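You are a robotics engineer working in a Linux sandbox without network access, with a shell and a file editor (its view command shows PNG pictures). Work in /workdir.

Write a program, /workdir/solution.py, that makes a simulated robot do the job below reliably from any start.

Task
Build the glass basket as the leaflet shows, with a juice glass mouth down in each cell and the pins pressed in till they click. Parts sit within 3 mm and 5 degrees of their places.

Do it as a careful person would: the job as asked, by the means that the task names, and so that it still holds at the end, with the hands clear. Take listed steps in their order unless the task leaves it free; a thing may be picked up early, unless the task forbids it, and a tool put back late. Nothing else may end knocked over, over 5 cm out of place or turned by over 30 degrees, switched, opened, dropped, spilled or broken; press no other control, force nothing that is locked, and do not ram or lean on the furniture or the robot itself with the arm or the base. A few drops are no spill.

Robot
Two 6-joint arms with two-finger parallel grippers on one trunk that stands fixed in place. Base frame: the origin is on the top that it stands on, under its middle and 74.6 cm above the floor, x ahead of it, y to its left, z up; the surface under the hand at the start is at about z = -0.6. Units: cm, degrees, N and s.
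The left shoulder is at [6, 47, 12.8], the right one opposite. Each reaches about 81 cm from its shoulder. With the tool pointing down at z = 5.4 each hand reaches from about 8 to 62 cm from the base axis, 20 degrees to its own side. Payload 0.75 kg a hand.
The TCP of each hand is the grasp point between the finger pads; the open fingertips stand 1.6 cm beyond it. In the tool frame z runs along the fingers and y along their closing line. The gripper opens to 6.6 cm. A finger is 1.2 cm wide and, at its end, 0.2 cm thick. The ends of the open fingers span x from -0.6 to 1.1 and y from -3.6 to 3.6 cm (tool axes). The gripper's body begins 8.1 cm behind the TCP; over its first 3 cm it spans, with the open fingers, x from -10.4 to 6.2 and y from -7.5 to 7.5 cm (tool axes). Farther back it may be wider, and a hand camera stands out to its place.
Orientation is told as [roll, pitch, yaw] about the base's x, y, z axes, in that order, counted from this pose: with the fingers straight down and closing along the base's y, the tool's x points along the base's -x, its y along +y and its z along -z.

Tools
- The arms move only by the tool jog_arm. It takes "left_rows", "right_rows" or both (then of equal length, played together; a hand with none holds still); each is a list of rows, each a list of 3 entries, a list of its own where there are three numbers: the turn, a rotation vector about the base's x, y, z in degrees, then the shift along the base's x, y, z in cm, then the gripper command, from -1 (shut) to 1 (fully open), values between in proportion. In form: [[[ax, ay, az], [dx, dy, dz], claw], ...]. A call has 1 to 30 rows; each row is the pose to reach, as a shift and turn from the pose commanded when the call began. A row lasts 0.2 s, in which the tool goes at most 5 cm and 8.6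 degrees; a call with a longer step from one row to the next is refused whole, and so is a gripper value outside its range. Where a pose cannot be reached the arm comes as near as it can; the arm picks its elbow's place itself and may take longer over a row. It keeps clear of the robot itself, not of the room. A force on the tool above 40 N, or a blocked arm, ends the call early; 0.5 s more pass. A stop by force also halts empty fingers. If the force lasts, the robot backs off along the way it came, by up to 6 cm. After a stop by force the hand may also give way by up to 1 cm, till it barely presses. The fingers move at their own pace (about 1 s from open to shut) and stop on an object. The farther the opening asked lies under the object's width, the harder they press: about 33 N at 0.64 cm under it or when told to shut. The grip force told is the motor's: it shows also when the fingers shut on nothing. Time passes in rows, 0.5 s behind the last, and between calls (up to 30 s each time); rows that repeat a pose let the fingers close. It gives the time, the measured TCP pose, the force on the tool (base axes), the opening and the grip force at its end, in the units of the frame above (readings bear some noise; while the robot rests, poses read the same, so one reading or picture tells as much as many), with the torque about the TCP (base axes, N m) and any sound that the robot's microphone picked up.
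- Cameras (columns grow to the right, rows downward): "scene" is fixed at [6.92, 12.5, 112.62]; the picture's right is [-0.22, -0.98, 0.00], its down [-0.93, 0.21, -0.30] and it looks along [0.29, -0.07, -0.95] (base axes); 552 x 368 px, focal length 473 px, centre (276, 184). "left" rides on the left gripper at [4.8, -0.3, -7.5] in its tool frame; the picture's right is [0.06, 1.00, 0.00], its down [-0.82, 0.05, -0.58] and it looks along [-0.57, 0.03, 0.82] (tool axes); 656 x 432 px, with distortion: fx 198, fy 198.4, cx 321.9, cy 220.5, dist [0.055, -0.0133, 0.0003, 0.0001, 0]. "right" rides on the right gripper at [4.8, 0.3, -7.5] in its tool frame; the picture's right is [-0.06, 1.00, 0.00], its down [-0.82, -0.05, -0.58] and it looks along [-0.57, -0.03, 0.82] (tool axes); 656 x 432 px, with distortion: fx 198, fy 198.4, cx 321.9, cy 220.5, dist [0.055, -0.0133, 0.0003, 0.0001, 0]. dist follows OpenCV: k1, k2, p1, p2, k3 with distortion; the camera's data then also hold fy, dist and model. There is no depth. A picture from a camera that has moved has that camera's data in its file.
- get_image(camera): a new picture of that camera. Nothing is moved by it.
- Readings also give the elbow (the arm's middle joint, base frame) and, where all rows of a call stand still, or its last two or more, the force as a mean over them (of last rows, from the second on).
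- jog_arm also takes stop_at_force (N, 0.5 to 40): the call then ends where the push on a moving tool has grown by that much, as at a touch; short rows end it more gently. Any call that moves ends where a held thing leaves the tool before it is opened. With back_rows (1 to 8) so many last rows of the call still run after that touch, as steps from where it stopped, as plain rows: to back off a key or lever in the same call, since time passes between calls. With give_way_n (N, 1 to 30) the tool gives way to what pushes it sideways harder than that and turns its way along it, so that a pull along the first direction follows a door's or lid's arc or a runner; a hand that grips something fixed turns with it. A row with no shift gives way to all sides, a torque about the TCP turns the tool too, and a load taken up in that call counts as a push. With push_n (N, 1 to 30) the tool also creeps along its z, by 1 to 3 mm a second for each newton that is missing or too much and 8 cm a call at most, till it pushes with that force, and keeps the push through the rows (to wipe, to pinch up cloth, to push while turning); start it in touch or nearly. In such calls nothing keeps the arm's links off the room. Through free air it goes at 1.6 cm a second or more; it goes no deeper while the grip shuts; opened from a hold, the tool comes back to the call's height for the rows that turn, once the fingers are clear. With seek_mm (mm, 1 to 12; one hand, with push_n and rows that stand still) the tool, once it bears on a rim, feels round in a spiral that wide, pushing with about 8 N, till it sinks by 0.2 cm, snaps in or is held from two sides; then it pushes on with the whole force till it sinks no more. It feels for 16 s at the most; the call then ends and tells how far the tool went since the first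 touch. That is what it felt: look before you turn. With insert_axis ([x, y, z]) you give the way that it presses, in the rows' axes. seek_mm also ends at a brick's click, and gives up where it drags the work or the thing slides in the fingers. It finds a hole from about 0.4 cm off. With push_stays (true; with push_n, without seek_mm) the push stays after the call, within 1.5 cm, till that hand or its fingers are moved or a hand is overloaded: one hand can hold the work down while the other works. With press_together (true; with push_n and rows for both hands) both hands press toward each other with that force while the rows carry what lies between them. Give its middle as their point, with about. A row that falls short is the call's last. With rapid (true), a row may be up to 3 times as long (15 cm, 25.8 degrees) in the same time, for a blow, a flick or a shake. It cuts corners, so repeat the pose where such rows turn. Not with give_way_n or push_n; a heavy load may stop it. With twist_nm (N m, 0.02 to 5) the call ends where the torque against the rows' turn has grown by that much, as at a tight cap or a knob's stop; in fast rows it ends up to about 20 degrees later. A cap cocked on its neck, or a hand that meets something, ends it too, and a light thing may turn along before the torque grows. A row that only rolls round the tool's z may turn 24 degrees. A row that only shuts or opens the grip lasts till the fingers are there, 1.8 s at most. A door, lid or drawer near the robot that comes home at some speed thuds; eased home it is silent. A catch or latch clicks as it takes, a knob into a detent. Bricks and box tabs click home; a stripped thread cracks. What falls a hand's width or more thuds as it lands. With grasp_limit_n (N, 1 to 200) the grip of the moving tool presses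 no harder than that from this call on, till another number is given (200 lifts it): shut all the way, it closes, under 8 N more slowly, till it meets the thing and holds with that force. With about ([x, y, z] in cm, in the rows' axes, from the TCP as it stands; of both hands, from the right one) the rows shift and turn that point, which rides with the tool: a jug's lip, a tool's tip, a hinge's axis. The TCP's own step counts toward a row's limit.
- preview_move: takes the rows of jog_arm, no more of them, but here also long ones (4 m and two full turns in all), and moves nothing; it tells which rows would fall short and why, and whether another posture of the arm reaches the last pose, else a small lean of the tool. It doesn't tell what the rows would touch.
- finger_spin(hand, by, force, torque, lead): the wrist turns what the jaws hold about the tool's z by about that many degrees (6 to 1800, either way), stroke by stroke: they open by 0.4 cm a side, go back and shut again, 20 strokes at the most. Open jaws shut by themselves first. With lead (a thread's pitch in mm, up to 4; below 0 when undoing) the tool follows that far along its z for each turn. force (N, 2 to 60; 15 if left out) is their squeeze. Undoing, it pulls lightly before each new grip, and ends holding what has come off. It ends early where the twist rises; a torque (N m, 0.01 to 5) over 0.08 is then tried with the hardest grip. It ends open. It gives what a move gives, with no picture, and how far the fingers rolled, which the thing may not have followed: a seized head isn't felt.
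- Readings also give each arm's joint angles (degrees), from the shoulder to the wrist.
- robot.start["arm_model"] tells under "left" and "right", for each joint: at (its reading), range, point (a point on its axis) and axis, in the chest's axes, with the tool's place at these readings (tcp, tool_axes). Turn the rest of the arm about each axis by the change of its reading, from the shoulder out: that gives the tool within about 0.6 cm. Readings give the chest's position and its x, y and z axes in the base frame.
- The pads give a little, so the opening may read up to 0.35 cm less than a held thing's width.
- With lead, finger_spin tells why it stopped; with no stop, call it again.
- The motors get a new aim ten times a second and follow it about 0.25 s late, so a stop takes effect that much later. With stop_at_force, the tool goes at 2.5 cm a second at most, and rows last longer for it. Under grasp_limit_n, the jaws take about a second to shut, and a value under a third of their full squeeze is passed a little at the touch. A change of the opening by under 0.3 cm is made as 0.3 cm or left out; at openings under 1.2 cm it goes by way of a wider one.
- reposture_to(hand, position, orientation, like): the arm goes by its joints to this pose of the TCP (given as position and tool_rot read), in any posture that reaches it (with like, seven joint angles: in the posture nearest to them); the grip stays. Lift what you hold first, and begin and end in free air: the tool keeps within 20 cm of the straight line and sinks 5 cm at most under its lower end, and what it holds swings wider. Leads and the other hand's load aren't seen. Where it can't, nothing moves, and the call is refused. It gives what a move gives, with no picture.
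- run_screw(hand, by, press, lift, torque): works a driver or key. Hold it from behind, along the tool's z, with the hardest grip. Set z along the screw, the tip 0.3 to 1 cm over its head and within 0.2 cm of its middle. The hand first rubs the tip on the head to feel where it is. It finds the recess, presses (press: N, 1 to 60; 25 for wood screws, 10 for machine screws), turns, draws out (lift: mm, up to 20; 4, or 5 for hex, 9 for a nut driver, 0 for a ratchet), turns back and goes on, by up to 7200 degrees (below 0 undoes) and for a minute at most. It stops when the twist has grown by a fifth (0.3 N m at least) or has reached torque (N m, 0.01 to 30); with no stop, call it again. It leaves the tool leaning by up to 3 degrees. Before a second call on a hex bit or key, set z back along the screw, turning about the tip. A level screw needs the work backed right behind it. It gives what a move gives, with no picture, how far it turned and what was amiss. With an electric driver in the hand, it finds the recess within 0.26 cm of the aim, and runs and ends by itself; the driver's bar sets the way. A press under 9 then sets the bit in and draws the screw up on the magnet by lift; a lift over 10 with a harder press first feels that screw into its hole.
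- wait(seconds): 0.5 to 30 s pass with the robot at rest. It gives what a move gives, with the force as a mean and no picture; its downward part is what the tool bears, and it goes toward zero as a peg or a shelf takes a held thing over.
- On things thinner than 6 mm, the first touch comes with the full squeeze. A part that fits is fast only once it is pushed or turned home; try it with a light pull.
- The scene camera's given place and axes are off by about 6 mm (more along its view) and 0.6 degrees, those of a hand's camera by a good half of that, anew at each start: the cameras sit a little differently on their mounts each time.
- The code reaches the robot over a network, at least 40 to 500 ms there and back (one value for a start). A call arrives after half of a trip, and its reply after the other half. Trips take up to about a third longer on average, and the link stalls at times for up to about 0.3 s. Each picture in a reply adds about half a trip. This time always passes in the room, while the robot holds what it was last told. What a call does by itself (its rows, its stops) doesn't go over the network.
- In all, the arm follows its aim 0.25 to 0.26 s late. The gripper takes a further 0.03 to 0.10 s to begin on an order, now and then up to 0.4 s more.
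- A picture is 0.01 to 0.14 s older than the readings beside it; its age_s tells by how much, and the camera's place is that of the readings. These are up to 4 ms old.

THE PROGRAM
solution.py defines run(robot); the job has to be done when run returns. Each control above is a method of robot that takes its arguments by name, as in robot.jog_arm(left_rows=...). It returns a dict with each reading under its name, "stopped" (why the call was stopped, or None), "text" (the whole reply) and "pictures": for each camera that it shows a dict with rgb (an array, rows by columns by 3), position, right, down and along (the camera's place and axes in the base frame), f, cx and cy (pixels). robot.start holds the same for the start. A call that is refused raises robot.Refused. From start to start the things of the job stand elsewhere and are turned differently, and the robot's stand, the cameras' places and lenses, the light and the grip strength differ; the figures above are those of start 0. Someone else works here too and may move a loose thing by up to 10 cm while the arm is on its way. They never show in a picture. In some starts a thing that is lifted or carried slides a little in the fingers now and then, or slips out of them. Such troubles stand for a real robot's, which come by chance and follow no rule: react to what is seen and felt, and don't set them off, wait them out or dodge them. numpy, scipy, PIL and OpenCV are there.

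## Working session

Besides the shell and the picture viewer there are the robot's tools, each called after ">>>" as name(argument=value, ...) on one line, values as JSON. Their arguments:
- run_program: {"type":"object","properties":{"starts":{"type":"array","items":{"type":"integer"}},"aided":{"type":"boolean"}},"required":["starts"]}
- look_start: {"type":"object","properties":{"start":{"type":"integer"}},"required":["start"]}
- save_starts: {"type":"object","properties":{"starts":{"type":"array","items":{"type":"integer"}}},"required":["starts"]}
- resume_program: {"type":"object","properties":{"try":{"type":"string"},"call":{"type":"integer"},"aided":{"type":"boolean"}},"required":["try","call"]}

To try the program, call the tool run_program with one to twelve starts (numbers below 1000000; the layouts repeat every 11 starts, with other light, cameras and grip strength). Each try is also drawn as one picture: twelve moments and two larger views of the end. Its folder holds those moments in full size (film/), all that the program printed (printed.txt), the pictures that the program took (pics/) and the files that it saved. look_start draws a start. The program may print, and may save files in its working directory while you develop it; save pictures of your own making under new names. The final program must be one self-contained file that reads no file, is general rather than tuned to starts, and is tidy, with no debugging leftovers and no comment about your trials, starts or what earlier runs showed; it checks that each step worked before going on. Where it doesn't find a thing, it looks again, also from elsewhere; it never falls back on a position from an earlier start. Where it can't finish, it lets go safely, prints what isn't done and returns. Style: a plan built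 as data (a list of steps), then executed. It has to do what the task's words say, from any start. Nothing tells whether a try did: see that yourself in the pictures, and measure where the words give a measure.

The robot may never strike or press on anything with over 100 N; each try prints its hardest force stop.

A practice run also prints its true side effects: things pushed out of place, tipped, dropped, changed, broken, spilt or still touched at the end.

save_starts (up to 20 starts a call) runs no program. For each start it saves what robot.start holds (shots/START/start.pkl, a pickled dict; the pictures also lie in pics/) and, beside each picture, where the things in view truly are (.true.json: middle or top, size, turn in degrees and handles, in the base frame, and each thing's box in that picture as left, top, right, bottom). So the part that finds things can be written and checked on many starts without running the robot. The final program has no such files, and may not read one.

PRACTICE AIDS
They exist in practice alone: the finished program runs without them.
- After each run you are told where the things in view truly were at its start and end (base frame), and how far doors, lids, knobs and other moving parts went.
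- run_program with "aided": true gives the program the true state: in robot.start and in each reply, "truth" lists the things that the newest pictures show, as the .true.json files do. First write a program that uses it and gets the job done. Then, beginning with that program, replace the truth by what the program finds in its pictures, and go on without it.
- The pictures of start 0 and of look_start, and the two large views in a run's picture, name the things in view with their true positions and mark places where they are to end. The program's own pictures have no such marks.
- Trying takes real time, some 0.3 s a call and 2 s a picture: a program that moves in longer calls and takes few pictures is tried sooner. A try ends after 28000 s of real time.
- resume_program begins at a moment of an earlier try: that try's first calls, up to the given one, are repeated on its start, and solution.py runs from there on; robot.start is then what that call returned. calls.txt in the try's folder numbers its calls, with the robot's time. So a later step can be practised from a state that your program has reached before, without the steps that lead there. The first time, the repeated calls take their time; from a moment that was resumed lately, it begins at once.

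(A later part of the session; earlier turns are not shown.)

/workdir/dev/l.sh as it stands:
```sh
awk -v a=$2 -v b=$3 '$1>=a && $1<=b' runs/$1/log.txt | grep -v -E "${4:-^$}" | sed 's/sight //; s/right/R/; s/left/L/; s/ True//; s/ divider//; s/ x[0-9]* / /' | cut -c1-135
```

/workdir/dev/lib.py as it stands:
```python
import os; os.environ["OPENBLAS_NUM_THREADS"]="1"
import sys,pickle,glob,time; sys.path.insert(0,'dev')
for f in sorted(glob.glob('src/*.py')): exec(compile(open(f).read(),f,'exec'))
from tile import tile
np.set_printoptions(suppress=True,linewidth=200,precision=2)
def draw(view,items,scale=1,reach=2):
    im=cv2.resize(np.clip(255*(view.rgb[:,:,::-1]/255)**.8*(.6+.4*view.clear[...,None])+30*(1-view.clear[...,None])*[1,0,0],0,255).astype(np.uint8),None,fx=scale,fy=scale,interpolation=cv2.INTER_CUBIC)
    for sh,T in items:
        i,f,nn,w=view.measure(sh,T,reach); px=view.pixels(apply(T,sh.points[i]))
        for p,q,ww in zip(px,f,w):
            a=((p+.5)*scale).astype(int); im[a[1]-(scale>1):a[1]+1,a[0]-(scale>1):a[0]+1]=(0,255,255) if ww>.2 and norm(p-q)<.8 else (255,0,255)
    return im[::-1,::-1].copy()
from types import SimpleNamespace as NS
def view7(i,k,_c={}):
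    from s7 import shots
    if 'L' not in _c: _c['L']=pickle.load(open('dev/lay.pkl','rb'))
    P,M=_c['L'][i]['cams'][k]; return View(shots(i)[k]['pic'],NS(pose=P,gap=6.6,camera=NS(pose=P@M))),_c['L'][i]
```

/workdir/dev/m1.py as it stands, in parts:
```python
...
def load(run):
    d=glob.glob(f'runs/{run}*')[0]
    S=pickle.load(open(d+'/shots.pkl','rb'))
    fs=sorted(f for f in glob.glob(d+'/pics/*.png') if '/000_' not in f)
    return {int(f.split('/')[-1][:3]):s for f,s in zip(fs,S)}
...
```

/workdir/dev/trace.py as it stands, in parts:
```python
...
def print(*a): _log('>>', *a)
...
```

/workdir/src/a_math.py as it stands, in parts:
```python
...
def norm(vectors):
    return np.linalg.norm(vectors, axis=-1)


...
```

View /workdir/v/a.png

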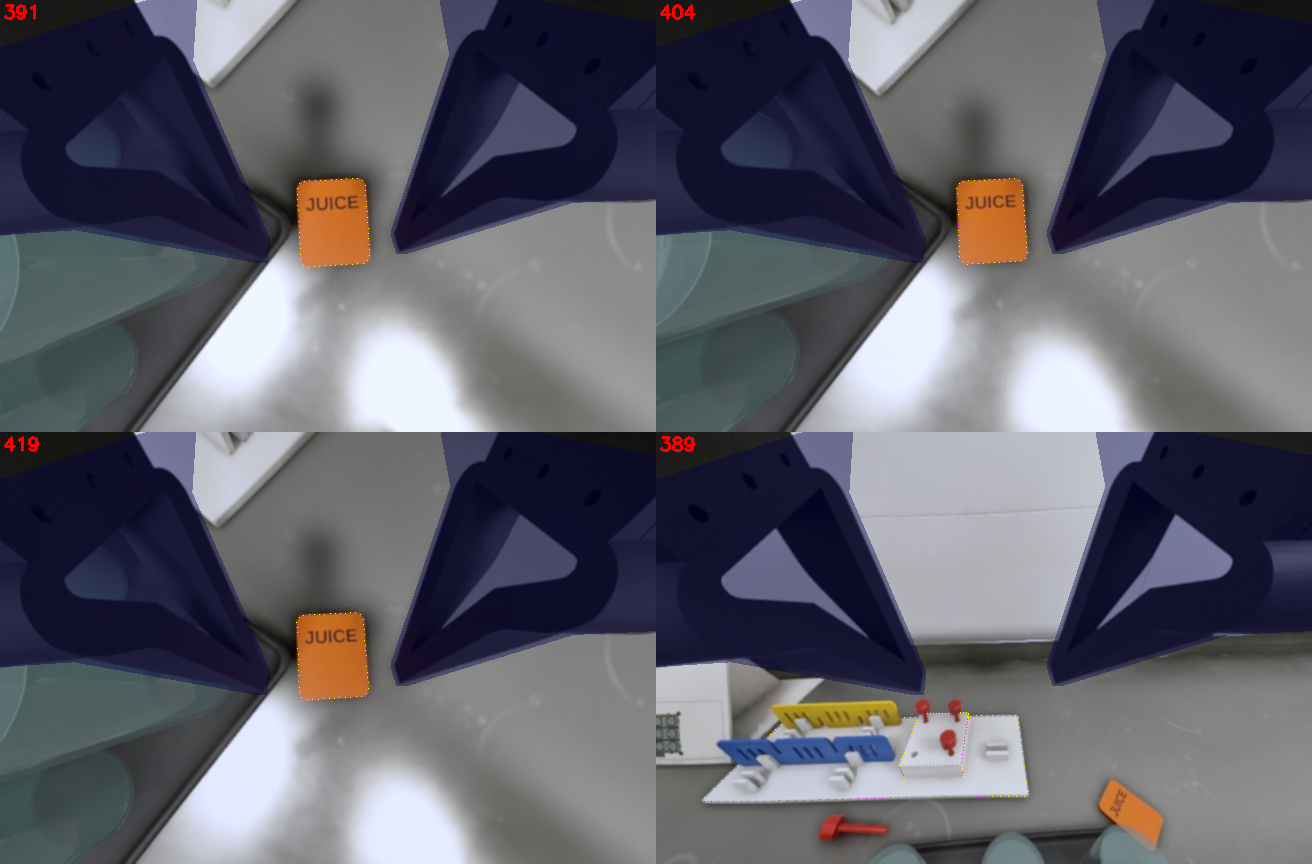

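```bash
cd /workdir && sh dev/l.sh 017_start0 130 160 'slide' | head -30; python3 dev/show.py 017_start0 2 1 132 143 150 162
```

```text
130 R pic130 rack 0.64 n582 [0 -0 0 .02 -.28 -.34] at [49.5 -1.06 -.77]
130 >> hunted short [.59 .59 .58 .58 .57 .56 .5 .47] at [52.5 .89 6.49] z [-.4 .16 .9] [-.92 -.02 -.4]
130 == choose short 3.5 R tip [0 -7 -1.69] tilt 20 skew 6 from [52.5 .89 6.49]
131 travel R [50.4 -6.25 11.7] off [.04 -.03 -.19 .26 .04 .27] q [44 39 56 -4 64 -47]
132 R pic132 short 0.88 n124 [.08 .45 -.18 3.24 2.5 .12] at [52.5 1.33 6.31]
133 grip R 1.6 1.57 0.0 moved [-.01 -.06 -.14 -.2 .09 .12]
139 grip R 0 0.66 33.4 moved [-.04 .09 .15 .29 .2 -.05]
141 travel R [25.9 3.36 14.1] off [-.17 .3 .17 -.26 -.03 .15] q [77 37 53 -20 85 83]
142 L pic142 basket 0.79 n831 [-.16 -.02 -.01 .09 .14 -.05] at [32.6 -1.13 6.3]
143 R pic143 basket 0.77 n947 [-.01 .16 .09 .05 .26 .11] at [32.6 -1.02 6.27]
143 L pic142 short False 0.23 n205 [.12 .05 -1.65 .02 1.04 .37] at [32.8 2.99 14.1]
148 L pic148 basket 0.76 n829 [-1.14 .3 0 .01 -.03 1.39] at [31.4 -.72 6.27]
149 R pic149 basket 0.83 n900 [.03 -.04 .02 -.06 .02 -.11] at [31.4 -.71 6.28]
149 L pic148 short False 0.24 n207 [-.02 .06 -.11 .49 .14 .57] at [32.4 3.07 12.6]
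155 L pic155 basket 0.76 n787 [-.01 .01 -0 .01 -.01 .05] at [31.4 -.71 6.28]
156 R pic156 basket 0.82 n891 [-.09 .11 -.01 .08 .1 .15] at [31.4 -.7 6.28]
156 L pic155 short False 0.29 n212 [.04 .04 .12 -.79 .99 .39] at [32.3 3.23 12.5]
156 -- riding short 2.97 [.71 .11 2.82 1.76 -.91 -.49]
158 L pic158 basket 0.80 n878 [-1.68 .55 0 -.01 0 1.67] at [29.7 -.15 6.28]
159 R pic159 basket 0.79 n854 [.03 -.04 .02 -.03 -.03 -.02] at [29.7 -.16 6.28]
159 L pic158 short False 0.37 n192 [.19 .26 -3.92 .07 18.9 1.73] at [30.2 3.97 12.4]Traceback (most recent call last):
  File "/workdir/dev/show.py", line 22, in <module>
    else: im=cv2.resize((255*(loadpic(d,n)['rgb'][::-1,::-1,::-1]/255)**.8).astype(np.uint8),None,fx=sc,fy=sc,interpolation=cv2.INTER_CUBIC)
                              ~~~~~~~^^^^^
  File "/workdir/dev/show.py", line 6, in loadpic
    k=[int(l.split()[0]) for l in open(d+'/calls.txt') if 'get_image' in l].index(n)
ValueError: 150 is not in list
```

```bash
cd /workdir && cat src/d_*.py src/e_*.py
```

```text
# ---------------------------------------------------------------- seeing

REPEATING = ("slot", "grid")
BLUR = 0.25
PLAIN, SURE, FAIR = 0.8, 0.56, 0.4
WIDE_REACHES, CLOSE_REACHES = (12, 8, 6, 4, 4, 3, 2, 2), (6, 4, 3, 2, 2)
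TURNS = spokes(12)[:, :2].astype(np.float32)
FINGER_OUTLINE = np.array([[-4, 0.3, -6.3], [-1.3, 0, -5.5], [-0.09, 0, 1.6], [0.86, 0, 1.6], [0.86, 0.22, 1.6],
                           [2.1, 2.15, -3.75], [2.3, 4.0, -4], [2.3, 6.5, -4], [-3, 9, -5.5]])
Fit = namedtuple("Fit", "score count pose step information")


def sample(image, pixels):
    grid = pixels.astype(np.float32).reshape(len(pixels), -1, 2)
    return cv2.remap(image, grid, None, cv2.INTER_LINEAR).reshape(pixels.shape[:-1])


def hidden(points, eye, blocks):
    start = blocks[:, :3, :3] @ eye + blocks[:, :3, 3]
    rays = ((points - eye) @ blocks[:, :3, :3].reshape(-1, 3).T).reshape(len(points), len(blocks), 3) + 1e-9
    middle, half = -start / rays, 1 / np.abs(rays)
    enter, leave = (middle - half).max(2), (middle + half).min(2)
    return ((enter < leave) & (enter < 1) & (enter > 0)).any(1)


def tint(r, g, b):
    return np.maximum(1.5 * (g + b) - 3 * r - 4 * np.maximum(np.abs(g - b) - 0.1, 0), -0.1) / np.sqrt(g + 0.1)


def glassiness(r, g, b):
    """Glass tints what lies behind it, and draws that toward its own brightness."""
    tinted = tint(r, g, b)
    level = float(np.median(np.append(g[(tinted > 0.35) & (g > 0.43)], 0.9)))
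    return 0.85 * tinted - 0.55 * np.sqrt((r - 0.79 * level) ** 2 + (g - level) ** 2 + (b - level) ** 2)


class View:
    """A hand camera's picture; it holds for as long as the hands rest."""

    def __init__(self, picture, hand):
        self.camera = hand.camera
        self.focal = np.array([picture["f"], picture["fy"]])
        self.centre = np.array([picture["cx"], picture["cy"]]) - 0.5
        self.dist = picture["dist"][:4]
        rgb = cv2.GaussianBlur(picture["rgb"].astype(np.float32), (0, 0), 0.6)
        fingers = np.zeros(rgb.shape[:2], np.uint8)
        for side in (1, -1):
            outline = (FINGER_OUTLINE + hand.gap / 2 * EY) * (1, side, 1)
            cv2.fillPoly(fingers, [self.pixels(apply(hand.pose, outline)).round().astype(np.int32)], 1)
        self.clear = 1 - cv2.dilate(fingers, np.ones((7, 7))).astype(np.float32)
        plain = rgb[::4, ::4][(fingers[::4, ::4] == 0) & (rgb[::4, ::4].max(2) < 245)] + 1
        self.rgb = rgb / np.median(plain / plain.mean(1, keepdims=True), axis=0)
        self.maps, self.falls = {}, {}

    def map(self, colour):
        """How much each pixel has of a colour."""
        if colour not in self.maps:
            r, g, b = np.moveaxis(self.rgb, -1, 0) / 130
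            self.maps[colour] = {
                "grey": lambda: np.sqrt(1.1 * (r + g + b)),
                "dark": lambda: -np.log(np.maximum(r, g) + 0.06) / 2,
                "white": lambda: np.minimum(r, b),
                "paper": lambda: cv2.morphologyEx(np.minimum(r, b), cv2.MORPH_CLOSE, np.ones((9, 9))) / 2,
                "blue": lambda: b - (r + g) / 2,
                "yellow": lambda: np.minimum(r, 1.3 * g) - b,
                "green": lambda: g - (r + b) / 2,
                "red": lambda: r - (g + b) / 2,
                "orange": lambda: r - b,
                "tint": lambda: tint(r, g, b),
                "glass": lambda: glassiness(r, g, b),
            }[colour]()
        return self.maps[colour]

    def pixels(self, points):
        camera = self.camera.pose
        points = (points - camera[:3, 3]) @ camera[:3, :3]
        x, y = np.moveaxis(points[..., :2] / np.maximum(points[..., 2:], 0.4 * norm(points)[..., None]), -1, 0)
        k1, k2, p1, p2 = self.dist
        r2 = x * x + y * y
        scale = 1 + r2 * (k1 + k2 * r2) + 2 * (p1 * y + p2 * x)
        return np.stack([x * scale + p2 * r2, y * scale + p1 * r2], -1) * self.focal + self.centre

    def edges(self, shape, frame, fine=True, most=1200):
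        """The shape's edge points in view: index, pixel, outward direction, on silhouette, lit from above."""
        camera = inv(frame) @ self.camera.pose
        back = unit(camera[:3, 3] - shape.points)
        facing = (shape.face_a * back).sum(1)
        shows_a, shows_b = facing > 0, (shape.face_b * back).sum(1) > 0
        shown = np.where(shape.kinds == "slot", facing > 0.68, (shows_a != shows_b) | (shows_a & (shape.kinds != "mantle")))
        shown &= (back @ camera[:3, 2] < -0.41) & (fine | ~np.isin(shape.kinds, REPEATING))
        index = np.flatnonzero(shown)
        if len(index):
            index = index[sample(self.clear, self.pixels(apply(frame, shape.points[index]))) > 0.99]
        if len(index) > most:
            index = index[np.linspace(0, len(index) - 1, most).astype(int)]
        index = index[~hidden(shape.points[index], camera[:3, 3], shape.blocks)]
        points, silhouette = apply(frame, shape.points[index]), shows_a[index] != shows_b[index]
        a, b = shape.face_a[index] @ frame[:3, :3].T, shape.face_b[index] @ frame[:3, :3].T
        swap = b[:, 2:] > a[:, 2:]
        a, b = np.where(swap, b, a), np.where(swap, a, b)
        pixels = self.pixels(points)
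        across = unit(self.pixels(points + 0.01 * unit(np.cross(a, b))) - pixels)[:, ::-1] * (1, -1)
        outward = self.pixels(points + 0.01 * np.where(silhouette[:, None], a + b, b - a)) - pixels
        across *= np.sign((outward * across).sum(1))[:, None]
        lit = (a[:, 2] > 0.6) & np.where(swap[:, 0], shows_b[index], shows_a[index])
        telling = silhouette | lit | (shape.colours[index] == "grey")
        return [values[telling] for values in (index, pixels, across, silhouette, lit)]

    def contrast(self, fall, colours, silhouette, lit):
        """How much edge points look as they should, given how a map falls across each."""
        grey = fall(self.map("grey"))
        strength = np.maximum(grey, -np.where(lit, 0.3 * silhouette, 1)[:, None] * grey)
        for colour in set(colours) - {"grey"}:
            mixed = np.maximum(fall(self.map(colour)), 0) * silhouette[:, None]
            mixed += strength * (lit * (1 - 0.5 * silhouette))[:, None]
            strength[colours == colour] = mixed[colours == colour]
        return strength

    def measure(self, shape, frame, reach):
        """Where the shape's edges truly run, sought up to reach pixels to both sides."""
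        index, pixels, across, silhouette, lit = self.edges(shape, frame, fine=reach <= 3)
        if not len(index):
            return index, pixels, across, np.zeros(0)
        steps = np.arange(-reach - 1.5, reach + 1.6, 0.5)
        lines, aside = pixels[:, None] + steps[:, None] * across[:, None], across[:, None, ::-1] * (0.8, -0.8)

        def fall(image):
            profile = sample(image, lines + aside) + sample(image, lines - aside)
            return (profile[:, :-4] - profile[:, 4:]) / 2

        strength = self.contrast(fall, shape.colours[index], silhouette, lit) * (sample(self.clear, lines[:, 2:-2]) > 0.5)
        before, here, after, steps = strength[:, :-2], strength[:, 1:-1], strength[:, 2:], steps[3:-3]
        merit = ((here >= before) & (here > after)) * np.minimum(here, 0.25) * np.exp(-1.4 * (steps / reach) ** 2)
        best = np.arange(len(index)), merit.argmax(1)
        weight = np.clip((here[best] - 0.03) / 0.15, 0, 1) * (merit[best] > 0)
        offset = steps[best[1]] + 0.25 * (after - before)[best] / np.maximum(2 * here - before - after, 1e-6)[best]
        return index, pixels + (offset * (weight > 0))[:, None] * across, across, weight

    def slopes(self, colour):
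        """For each of twelve directions, whether a colour's map falls that way at or near each pixel."""
        if colour not in self.falls:
            image = cv2.GaussianBlur(self.map(colour), (0, 0), 0.8)
            rise = np.stack([cv2.Sobel(image, -1, 1, 0), cv2.Sobel(image, -1, 0, 1)], -1)
            met = (cv2.dilate(np.clip(-rise @ turn / 0.6 - 0.15, 0, 1) * self.clear, np.ones((5, 5))) for turn in TURNS)
            self.falls[colour] = np.stack([np.pad(np.where(self.clear, cv2.GaussianBlur(layer, (0, 0), 1.5), 0.2), 1,
                                                  constant_values=0.2) for layer in met])
        return self.falls[colour]

    def rate(self, shape, frame, steps):
        """Roughly how well the outline meets edges, after each of many steps off a pose."""
        index, _, across, silhouette, lit = self.edges(shape, frame, fine=False, most=200)
        useful = np.where(shape.colours[index] == "grey", lit, silhouette)
        index, turn = index[useful], (across[useful] @ TURNS.T).argmax(1)
        axes = Rotation.from_rotvec(steps[:, 3:], degrees=True).as_matrix() @ frame[:3, :3]
        pixels = self.pixels(shape.points[index] @ axes.transpose(0, 2, 1) + frame[:3, 3] + steps[:, None, :3]) + 1.5
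        column, row = np.moveaxis(np.clip(pixels, 0, np.add(self.clear.shape[::-1], 1)).astype(int), -1, 0)
        total = np.zeros(len(steps))
        for colour in set(shape.colours[index]):
            own = shape.colours[index] == colour
            total += self.slopes(colour)[turn[own], row[:, own], column[:, own]].sum(1)
        return total / (len(index) + 15)

    def search(self, shape, guesses, span, most):
        """Poses on the guesses' level, up to span to their sides, where the outline meets edges."""
        near, far = np.arange(-2.75, 3, 0.5), 6.0 * np.arange(-round(span / 6), round(span / 6) + 1)
        steps, found = np.pad(list(product(near, near)), ((0, 0), (0, 4))), []
        for guess, x, y in product(guesses, far, far):
            frame = pose((x, y, 0)) @ guess
            rates = self.rate(shape, frame, steps)
            found.append((rates.max(), moved(frame, steps[rates.argmax()])))
        chosen = []
        for _, frame in sorted(found, key=lambda entry: -entry[0]):
            if len(chosen) < most and all(norm(gap_to(frame, other) / (1.5, 1.5, 1.5, 9, 9, 9)) > 1 for other in chosen):
                chosen.append(frame)
        return chosen

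    def fit(self, shape, prior, covariance, step, reaches):
        """Draw a shape onto its edges, from a step off the prior pose and held to that by its covariance.

        A seventh unknown takes up the part of a pixel by which blur swells every outline.
        """
        stiffness, step = block_diag(np.linalg.inv(covariance), BLUR ** -2), np.r_[step, 0]
        for reach in reaches:
            index, targets, across, weight = self.measure(shape, moved(prior, step[:6]), reach)
            if len(index) < 6:
                return Fit(0.0, len(index), prior, np.zeros(6), np.zeros((6, 6)))
            for _ in range(3):
                frame = moved(prior, step[:6])
                points = apply(frame, shape.points[index])
                misses = ((targets - self.pixels(points + 0.01 * np.eye(4, 3)[:, None])) * across).sum(2) - step[6]
                miss, pull = misses[3], (misses[3] - misses[:3]).T * 100
                slope = np.c_[pull, np.radians(np.cross(points - frame[:3, 3], pull)), np.ones(len(miss))]
                trust = weight / (1 + (4 * miss / reach) ** 2) * min(1, 150 / len(miss)) * (4 / reach) ** 2
                known = slope.T @ (slope * trust[:, None]) + stiffness
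                step = step + np.linalg.solve(known, slope.T @ (trust * miss) - stiffness @ step)
        _, kind, counts = np.unique(shape.kinds[index], return_inverse=True, return_counts=True)
        met = np.bincount(kind, np.minimum(1, 2 * weight) * np.exp(-miss ** 2)) / counts
        score = math.exp(np.average(np.log(met + 0.02), weights=np.minimum(counts, 40)) - (step[6] / 1.5) ** 4)
        information = known - stiffness - np.outer(known[6], known[6]) / known[6, 6]
        return Fit(score, len(index), moved(prior, step[:6]), step[:6], information[:6, :6])

    def locate(self, shape, prior, covariance):
        """The best fit of a shape near a pose, also where that is much farther off than it should be."""
        best = self.fit(shape, prior, covariance, np.zeros(6), CLOSE_REACHES)
        if best.score > PLAIN:
            return best
        steps = np.random.default_rng(0).multivariate_normal(np.zeros(6), covariance, 2400) * np.linspace(1, 4, 2400)[:, None]
        starts = [(step, CLOSE_REACHES) for step in steps[np.argsort(-self.rate(shape, prior, steps))[:4]]]
        fits = [self.fit(shape, prior, covariance, *start) for start in starts + [(step, WIDE_REACHES) for step in steps[:3]]]
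        return max([best] + fits, key=lambda fit: fit.score * min(1, fit.count / 20)
                   - 0.015 * math.sqrt(fit.step @ np.linalg.solve(covariance, fit.step)))


# ---------------------------------------------------------------- what is known, and how well

class Belief:
    """One Kalman filter over the errors of the arms, the cameras and the things' poses."""

    def __init__(self):
        self.mean, self.covariance, self.pose = np.zeros(0), np.zeros((0, 0)), np.eye(4)

    def claim(self, count):
        self.mean, self.covariance = np.pad(self.mean, (0, count)), np.pad(self.covariance, (0, count))
        return slice(len(self.mean) - count, len(self.mean))

    def loosen(self, part, spread, keep=1.0):
        spread = np.diag(spread) if np.ndim(spread) == 1 else spread
        self.mean[part] *= keep
        self.covariance[part] *= keep
        self.covariance[:, part] *= keep
        self.covariance[part, part] += spread @ spread.T

    def sensitivity(self, _point):
        return np.zeros((6, len(self.mean)))

    def doubt(self, sensitivity):
        return sensitivity @ self.covariance @ sensitivity.T + 1e-6 * np.eye(6)

    def learn(self, sensitivity, fit):
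        before = self.doubt(sensitivity)
        gain = self.covariance @ sensitivity.T @ np.linalg.inv(before)
        self.mean += gain @ fit.step
        self.covariance -= gain @ (before - np.linalg.inv(np.linalg.inv(before) + fit.information)) @ gain.T
        self.covariance = (self.covariance + self.covariance.T) / 2


def twists(frame, point):
    """How a point shifts and turns with small shifts and turns in a frame's own axes."""
    axes = frame[:3, :3]
    return np.block([[axes, np.radians(np.cross(axes.T, point - frame[:3, 3])).T], [np.zeros((3, 3)), axes]])


class Body:
    """Something whose pose on its base is known only roughly."""

    def __init__(self, belief, base, local, spread):
        self.belief, self.part = belief, belief.claim(6)
        self.settle(base, local, spread)

    def settle(self, base, local, spread):
        self.base, self.rest = base, local
        self.belief.loosen(self.part, spread, keep=0)

    def put(self, base, frame, spread):
        self.settle(base, inv(base.pose) @ frame, spread)

    def loosen(self, spread, about=None):
        """It may have shifted and turned by so much, in its own axes or another frame's."""
        about = np.eye(4) if about is None else inv(self.pose) @ about
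        self.belief.loosen(self.part, twists(about, np.zeros(3)) * spread)

    @property
    def local(self):
        return self.rest @ moved(np.eye(4), self.belief.mean[self.part])

    @property
    def pose(self):
        return self.base.pose @ self.local

    def sensitivity(self, point):
        result = self.base.sensitivity(point)
        result[:, self.part] = twists(pose(self.pose[:3, 3], self.base.pose @ self.rest), point)
        return result
```

```bash
cd /workdir && cat > dev/c1.py <<'E'
import pickle,re,glob,sys,numpy as np
rows=[]
for d in sorted(glob.glob('runs/%s_start*'%sys.argv[1])):
    mv={m['n']:m for m in pickle.load(open(d+'/trace.pkl','rb'))['moves']}
    last=None;k=0
    for l in open(d+'/log.txt'):
        m=re.match(r'(\d+) slide (\w+) \[(.*?)\] off \[(.*?)\] F \[(.*?)\] gap (\S+)',l)
        if not m: last=None; continue
        n=int(m[1]); g,o,F=[np.array([float(x) if x not in('','-') else 0 for x in m[i].split()]) for i in(3,4,5)]
        k=k+1 if last is not None and np.abs(g-last).max()<.02 else 0; last=g
        if mv[n]['free']: rows.append((d[-7:],n,k,mv[n]['load'],float(m[6]),np.linalg.norm(o[:3]),o[2],np.linalg.norm(F),F[2]))
A=np.array([r[1:] for r in rows],float)
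np.set_printoptions(suppress=True,precision=2,linewidth=200)
for load in(0,1):
  for k in range(4):
    B=A[(A[:,1]==k)&(A[:,2]==load)]
    print(load,k,len(B),*[nm+str(np.percentile(B[:,c],[50,95,99,100])) for nm,c in(('off',4),('z',5),('F',6),('Fz',7))])
for r in sorted(rows,key=lambda r:-r[8])[:14]: print(*[round(x,2) if isinstance(x,float) else x for x in r])
E
python3 dev/c1.py 015
```

```text
0 0 654 off[0.18 0.43 0.57 1.3 ] z[0.   0.33 0.44 1.21] F[ 3.64 12.65 15.78 19.13] Fz[ 1.5   3.4   3.89 12.6 ]
0 1 199 off[0.13 0.33 0.59 1.02] z[-0.02  0.23  0.38  0.86] F[ 4.77 11.98 15.78 17.29] Fz[-0.3  2.2  3.7 14.6]
0 2 56 off[0.15 0.43 0.68 0.97] z[-0.    0.24  0.6   0.81] F[ 3.93 12.01 15.8  20.13] Fz[ 0.    2.82 10.48 19.  ]
0 3 20 off[0.13 0.52 0.77 0.84] z[-0.04  0.32  0.61  0.68] F[ 4.3   8.46 19.74 22.56] Fz[-0.2   3.15 17.59 21.2 ]
1 0 539 off[0.15 0.4  1.07 3.36] z[-0.01  0.2   0.33  0.64] F[ 4.65 13.7  16.31 17.84] Fz[0.1 2.6 3.1 3.4]
1 1 127 off[0.13 0.29 0.35 0.46] z[-0.05  0.17  0.31  0.45] F[ 5.4  11.62 14.68 16.34] Fz[-0.3   1.9   2.52  3.7 ]
1 2 56 off[0.12 0.26 0.37 0.46] z[-0.03  0.19  0.33  0.45] F[ 5.57 10.94 12.44 12.74] Fz[-1.4   2.02  2.62  3.  ]
1 3 32 off[0.14 0.31 0.42 0.46] z[-0.08  0.15  0.25  0.27] F[ 4.69 12.06 12.38 12.51] Fz[-0.5   1.59  1.84  1.9 ]
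start22 699 4 False 3.57 0.89 0.7 25.58 23.7
start22 698 3 False 3.57 0.84 0.68 22.56 21.2
start22 697 2 False 3.57 0.97 0.81 20.13 19.0
start22 696 1 False 3.57 1.02 0.86 15.76 14.6
start22 695 0 False 3.57 1.3 1.21 13.73 12.6
start13 169 0 False 1.61 0.17 0.0 11.76 5.0
start18 478 0 False 6.56 0.23 -0.19 4.34 4.3
start22 402 0 False 6.6 0.16 -0.12 4.36 4.2
start16 619 0 False 3.59 0.1 -0.08 4.42 4.1
start13 375 0 False 6.55 0.17 0.05 4.04 4.0
start16 275 0 False 6.6 0.38 -0.13 4.03 4.0
start13 324 0 False 6.58 0.24 -0.14 3.85 3.8
start18 516 0 False 2.09 0.18 0.11 3.97 3.8
start22 694 0 False 3.57 0.18 0.1 4.56 3.8
```

```bash
cd /workdir && sh dev/l.sh 015_start22 686 712 | head -30; cat dev/t8.py
```

```text
686 grip R 2.87 2.86 0.0 moved [-.08 -.08 -.29 -.28 .29 -.03]
687 slide R [43.9 10.2 19.1] off [-.07 0 -.03 .01 .21 -.02] F [-7.1 -11.2 -3.4] gap 2.86
688 grip R 6.6 6.56 0.2 moved [.01 .03 .04 .12 -0 -.03]
689 L pic689 frame 0.79 n618 [.01 -0 0 -0 .01 -0] at [32.6 -.73 10.7]
690 R pic690 frame False 0.62 n70 [-.01 -0 .04 .02 -0 -.04] at [32.6 -.73 10.7]
690 R pic690 pin 0.75 n45 [-.05 .03 -.38 .26 -.78 -0] at [44.2 10.5 14.8]
690 L pic689 pin 0.72 n42 [.01 .02 -.02 -.29 .19 0] at [44.2 10.5 14.8]
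690 ++ placed pin [-.04 .05 -.4 .01 -.59 0]
690 == choose pin 0.1 R tip [.46 0 -1.32] tilt 35 skew 0 from [51.5 -16 7.04]
691 travel R [51.4 -16.1 11.1] off [.11 -.13 .24 .24 -.08 -.18] q [36 20 92 -5 31 9]
692 R pic692 rack 0.80 n181 [-0 -.02 -.06 -.11 0 -.08] at [49.4 -.97 -.52]
692 R pic692 pin 0.74 n40 [-0 -.02 .05 .85 -.62 -0] at [51.5 -16 7.09]
693 grip R 3.56 3.57 0.0 moved [-.02 -.01 -.08 .02 .13 -.04]
694 slide R [51.4 -16.1 9.42] off [.14 -.05 .1 .14 -.02 -.28] F [2.1 1.4 3.8] gap 3.57
695 slide R [51.4 -16.1 7.3] off [.48 .02 1.21 2.89 -.47 -2.79] F [5.1 1.9 12.6] gap 3.57
696 slide R [51.4 -16.1 7.3] off [.47 -.27 .86 2.54 .24 -3.31] F [5.8 1.3 14.6] gap 3.57
697 slide R [51.4 -16.1 7.3] off [.44 -.3 .81 2.45 .41 -3.42] F [6.4 1.8 19] gap 3.57
698 slide R [51.4 -16.1 7.3] off [.44 -.21 .68 2.56 .57 -3.39] F [7.1 3 21.2] gap 3.57
699 slide R [51.4 -16.1 7.3] off [.5 -.23 .7 2.33 .14 -3.09] F [9.5 1.5 23.7] gap 3.57
700 grip R 0 1.94 22.9 moved [-.12 .17 -0 -.07 -.03 .34]
701 slide R [51.8 -16.1 12.2] off [-1.12 .11 -3.17 -5.8 1.7 5.06] F [3.1 -.9 -4.6] gap 1.94
702 travel R [23.2 12.3 21] off [-1.5 .45 -1.18 -1.62 -.61 2.13] q [77 30 58 -4 55 6]
703 L pic703 frame 0.79 n651 [-.41 -.08 -0 0 -.01 -1.3] at [32.2 -.81 10.7]
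704 R pic704 frame 0.81 n265 [.06 .06 .09 .08 .13 .08] at [32.2 -.79 10.7]
704 R pic704 pin 0.84 n46 [-.07 -.23 .06 7.23 -2.47 .09] at [21.5 12.3 18.8]
704 L pic703 pin 0.76 n53 [.07 .23 -.17 2.92 -1.1 .12] at [21.6 12.6 18.7]
705 slide R [23.1 12.6 21.1] off [-.15 .09 -.32 -.12 -.05 .6] F [-2.4 -12.9 -4.8] gap 1.94
706 slide R [23.1 12.7 19.7] off [-.11 .1 .09 .04 .07 .07] F [5.4 16.7 3.2] gap 1.94
707 L pic707 frame 0.81 n651 [-.01 -0 -0 0 -.01 -0] at [32.2 -.79 10.7]
708 R pic708 frame 0.80 n293 [-.01 -.07 -.01 .05 .06 -.05] at [32.2 -.8 10.7]
from lib import *
L=pickle.load(open('dev/lay.pkl','rb'))
def mkscene(i):
    st=pickle.load(open(f'shots/{i}/start.pkl','rb')); sc=Scene(NS(start=st)); sc.table.rest=L[i]['table']
    for k,n in ((BASKET,'b'),(RACK,'r'),(FRAME,'f')): sc.the(k).put(sc.table,L[i]['T'][n],SEATED)
    sc.the(LEAFLET).settle(sc.table,sc.the(RACK).local@flat(1,35.7,0),SEATED)
    return sc
if __name__=='__main__':
  for i in range(11):
    sc=mkscene(i); B=sc.the(BASKET); B.rest=pose((*map(float,sys.argv[1:3]),0))@B.rest; print(i,end=' ')
    for n in range(40):
        st=next((s for s in PLAN if s.job and s.label not in sc.done),None)
        if not st: break
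        sc.done.add(st.label); j=st.job; P=st.place; b=sc.the(j.base)
        if j.kind is GLASS:
            h=sc.left if P[1,3]>1 else sc.right; bl=sc.surroundings(None).blocks
            c,t=min((g.cost+best_turn(h,GLASS,B.pose@P,g.tool,5.5,11,bl)[0],180-lean(g.tool)) for g in GLASS.grips)
            if c>1.5: print(f'| gl {c:.1f} t{t:.0f}',end=' ')
            sc.add(GLASS,B,P,SEATED); continue
        try:
            if st.action is press_home: w=choose(sc,[min(sc.all(PIN),key=lambda p:norm((p.local-P)[:3,3]))],PRESS_GRIPS,b.pose@P,3)
            else: w=choose(sc,sc.all(PIN) if j.kind is PIN else sc.loose(j.kind),j.kind.grips,raised(b.pose@P,j.drop),j.stops[0]-j.drop); sc.done.discard(w.part.built_by)
        except Trouble: print('| XXX',j.kind.name,end=''); continue
        tip=w.grip.tool@FINGERTIPS
        if w.cost-4*(st.action is press_home)>1.5: print(f'| {j.kind.name[:2]}{"*"*bool(w.part.built_by)} {w.cost:.1f}{w.hand.side[0]} t{180-lean(tip):.0f} s{w.grip.skew}',end=' ')
        w.part.settle(b,raised(P,j.stops[-1]),SEATED); w.part.built_by=st.label
    print()
```

```bash
cd /workdir && sh dev/l.sh 017_start1 333 347 | head -30; sh dev/l.sh 017_start1 498 508 | head -30; python3 dev/show.py 017_start1 2 1 336 368 r333 500 2>&1 | tail -1
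```

```text
333 R pic333 rack 0.65 n508 [.03 .02 .04 -.07 .09 -.18] at [51 3.9 -.25]
333 >> hunted pin [.93 .93 .93 .93 .93 .92 .57 .56] at [50.7 -5.21 1.24] z [-.53 -.63 -.57] [-.37 -.44 .82]
333 == choose pin 9.6 R tip [-.55 0 -3.8] tilt 90 skew 0 from [50.7 -5.21 1.24]
334 travel R [55 -4.09 9.01] off [.26 -.23 -.27 -.6 .12 -.48] q [30 56 38 44 69 -36]
335 R pic335 pin 0.93 n71 [-.09 .02 .11 .82 -.51 .08] at [50.7 -5.19 1.35]
336 grip R 2.62 2.6 0.2 moved [.12 .14 -.04 .27 -.59 .15]
337 slide R [54.2 -3.86 7.62] off [.46 -.4 .42 .43 -1.05 -.76] F [14.8 7.4 -.6] gap 2.63
338 slide R [54.2 -3.86 7.62] off [.41 -.41 .35 .34 -.84 -.31] F [-5.2 -3.8 2.4] gap 2.66
339 slide R [54.2 -3.86 7.62] off [.45 -.4 .24 .22 -.1 -.69] F [-6.7 -7.3 4.8] gap 2.63
340 slide R [54.2 -3.86 7.62] off [.45 -.39 .22 .22 -.09 -.59] F [-5.6 -6.5 7.2] gap 2.6
341 slide R [52.9 -3.34 4.53] off [1.59 -.88 2.83 1.54 -2.77 -1.61] F [9.8 -.1 9.5] gap 2.66
342 slide R [52.9 -3.34 4.53] off [1.32 -1 .39 .64 -2.58 .37] F [4.9 -5.7 17.8] gap 2.77
343 slide R [52.9 -3.34 4.53] off [1.32 -.96 .38 .61 -2.77 -.04] F [23.2 6.2 17.5] gap 2.8
344 slide R [52.9 -3.34 4.53] off [.69 -.73 .21 -.24 -2.5 1.25] F [17 1.3 21.6] gap 2.8
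345 slide R [52.9 -3.34 4.53] off [.61 -.7 .22 -.15 -2.25 1.62] F [4.6 -6.4 20.2] gap 2.86
346 grip R 0 1.74 29.0 moved [-.02 .1 .03 .02 .17 -.28]
346 ?? TROUBLE the fingers missed the pin
347 grip R 2.64 2.69 1.8 moved [-.4 .24 -.02 .03 .81 .37]
498 R pic498 rack 0.58 n481 [.01 .05 -.01 .03 -.01 -.04] at [47.5 3.48 -.16]
498 >> hunted tag [1.03 1.03 1.03 1.03 1.03 1.03 .75 .75] at [49.1 -18.2 .98] z [-.19 .98 -.01] [.44 .09 .89]
498 == choose tag 16.2 R tip [-.22 0 -3.94] tilt 105 skew 0 from [49.1 -18.2 .98]
499 travel R [51.9 -22.4 4.8] off [.21 .19 .07 -2.19 -1.4 -2.44] q [22 62 25 21 111 114]
500 R pic500 tag 0.90 n54 [.14 .14 .14 1.01 2.25 -.74] at [49.3 -18 1.12]
501 grip R 6.36 6.61 0.0 moved [0 0 0 0 0 0]
502 slide R [51.3 -22.4 3.29] off [.25 .02 .36 .1 -.98 -1] F [16 5.1 6.1] gap 6.58
503 slide R [51.3 -22.4 3.29] off [.04 -.1 .41 -.3 -.19 -.33] F [-8.7 -3.2 2.3] gap 6.61
504 slide R [51.3 -22.4 3.29] off [.1 -.1 .34 -.2 -.19 -.23] F [-12.4 -7.2 8.7] gap 6.47
505 slide R [51.3 -22.4 3.29] off [.12 -.13 .32 .4 -.07 -.1] F [10.5 1.9 14.4] gap 6.5
506 slide R [50.7 -22.6 1.71] off [.51 -.11 1.81 .91 -2.23 .03] F [11.9 3.5 14.7] gap 6.52
507 grip R 0 0.0 22.8 moved [-.44 .05 -.81 -.72 1.04 .21]
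507 ?? TROUBLE the fingers missed the tag
507 >> FAILED slide the tag into its pocket
508 grip R 0.9 0.98 0.0 moved [.05 .08 -.01 .1 -.1 -.12]
ValueError: 336 is not in list
```

```bash
cd /workdir && sh dev/l.sh 017_start8 128 141 'travel' | head; python3 dev/show.py 017_start8 2 1 r135 r137 r139 r141 2>&1 | tail -1
```

```text
129 R pic129 basket 0.87 n1080 [-.13 .03 .01 .05 .18 .02] at [27.5 6.08 6.1]
129 seek R pic129 basket 0.87 n1080 [-.13 .03 .01 .05 .18 .02] at [27.5 6.08 6.1]
132 R pic132 rack 0.64 n737 [-0 -0 .07 -.01 -.31 -.03] at [49 8.43 -.93]
132 seek R pic132 rack 0.64 n737 [-0 -0 .07 -.01 -.31 -.03] at [49 8.43 -.93]
135 L pic135 rack 0.67 n835 [.11 -0 -0 .08 -.32 .01] at [49 8.41 -.93]
137 L pic137 rack 0.70 n669 [.02 .05 .01 .02 -.24 -.01] at [49 8.46 -.92]
139 L pic139 rack 0.46 n671 [.1 -0 -.04 -0 -.2 -.13] at [49 8.44 -.93]
141 L pic141 rack 0.43 n763 [-.03 -.04 .02 -.05 -.08 .25] at [49 8.42 -.94]
141 >> hunted short [.96 .96 .95 .95 .95 .95 .94 .92] at [53.5 8.99 .13] z [.22 .03 -.98] [-.97 -.14 -.22]
141 ?? TROUBLE no hand can bring a short to its place
```

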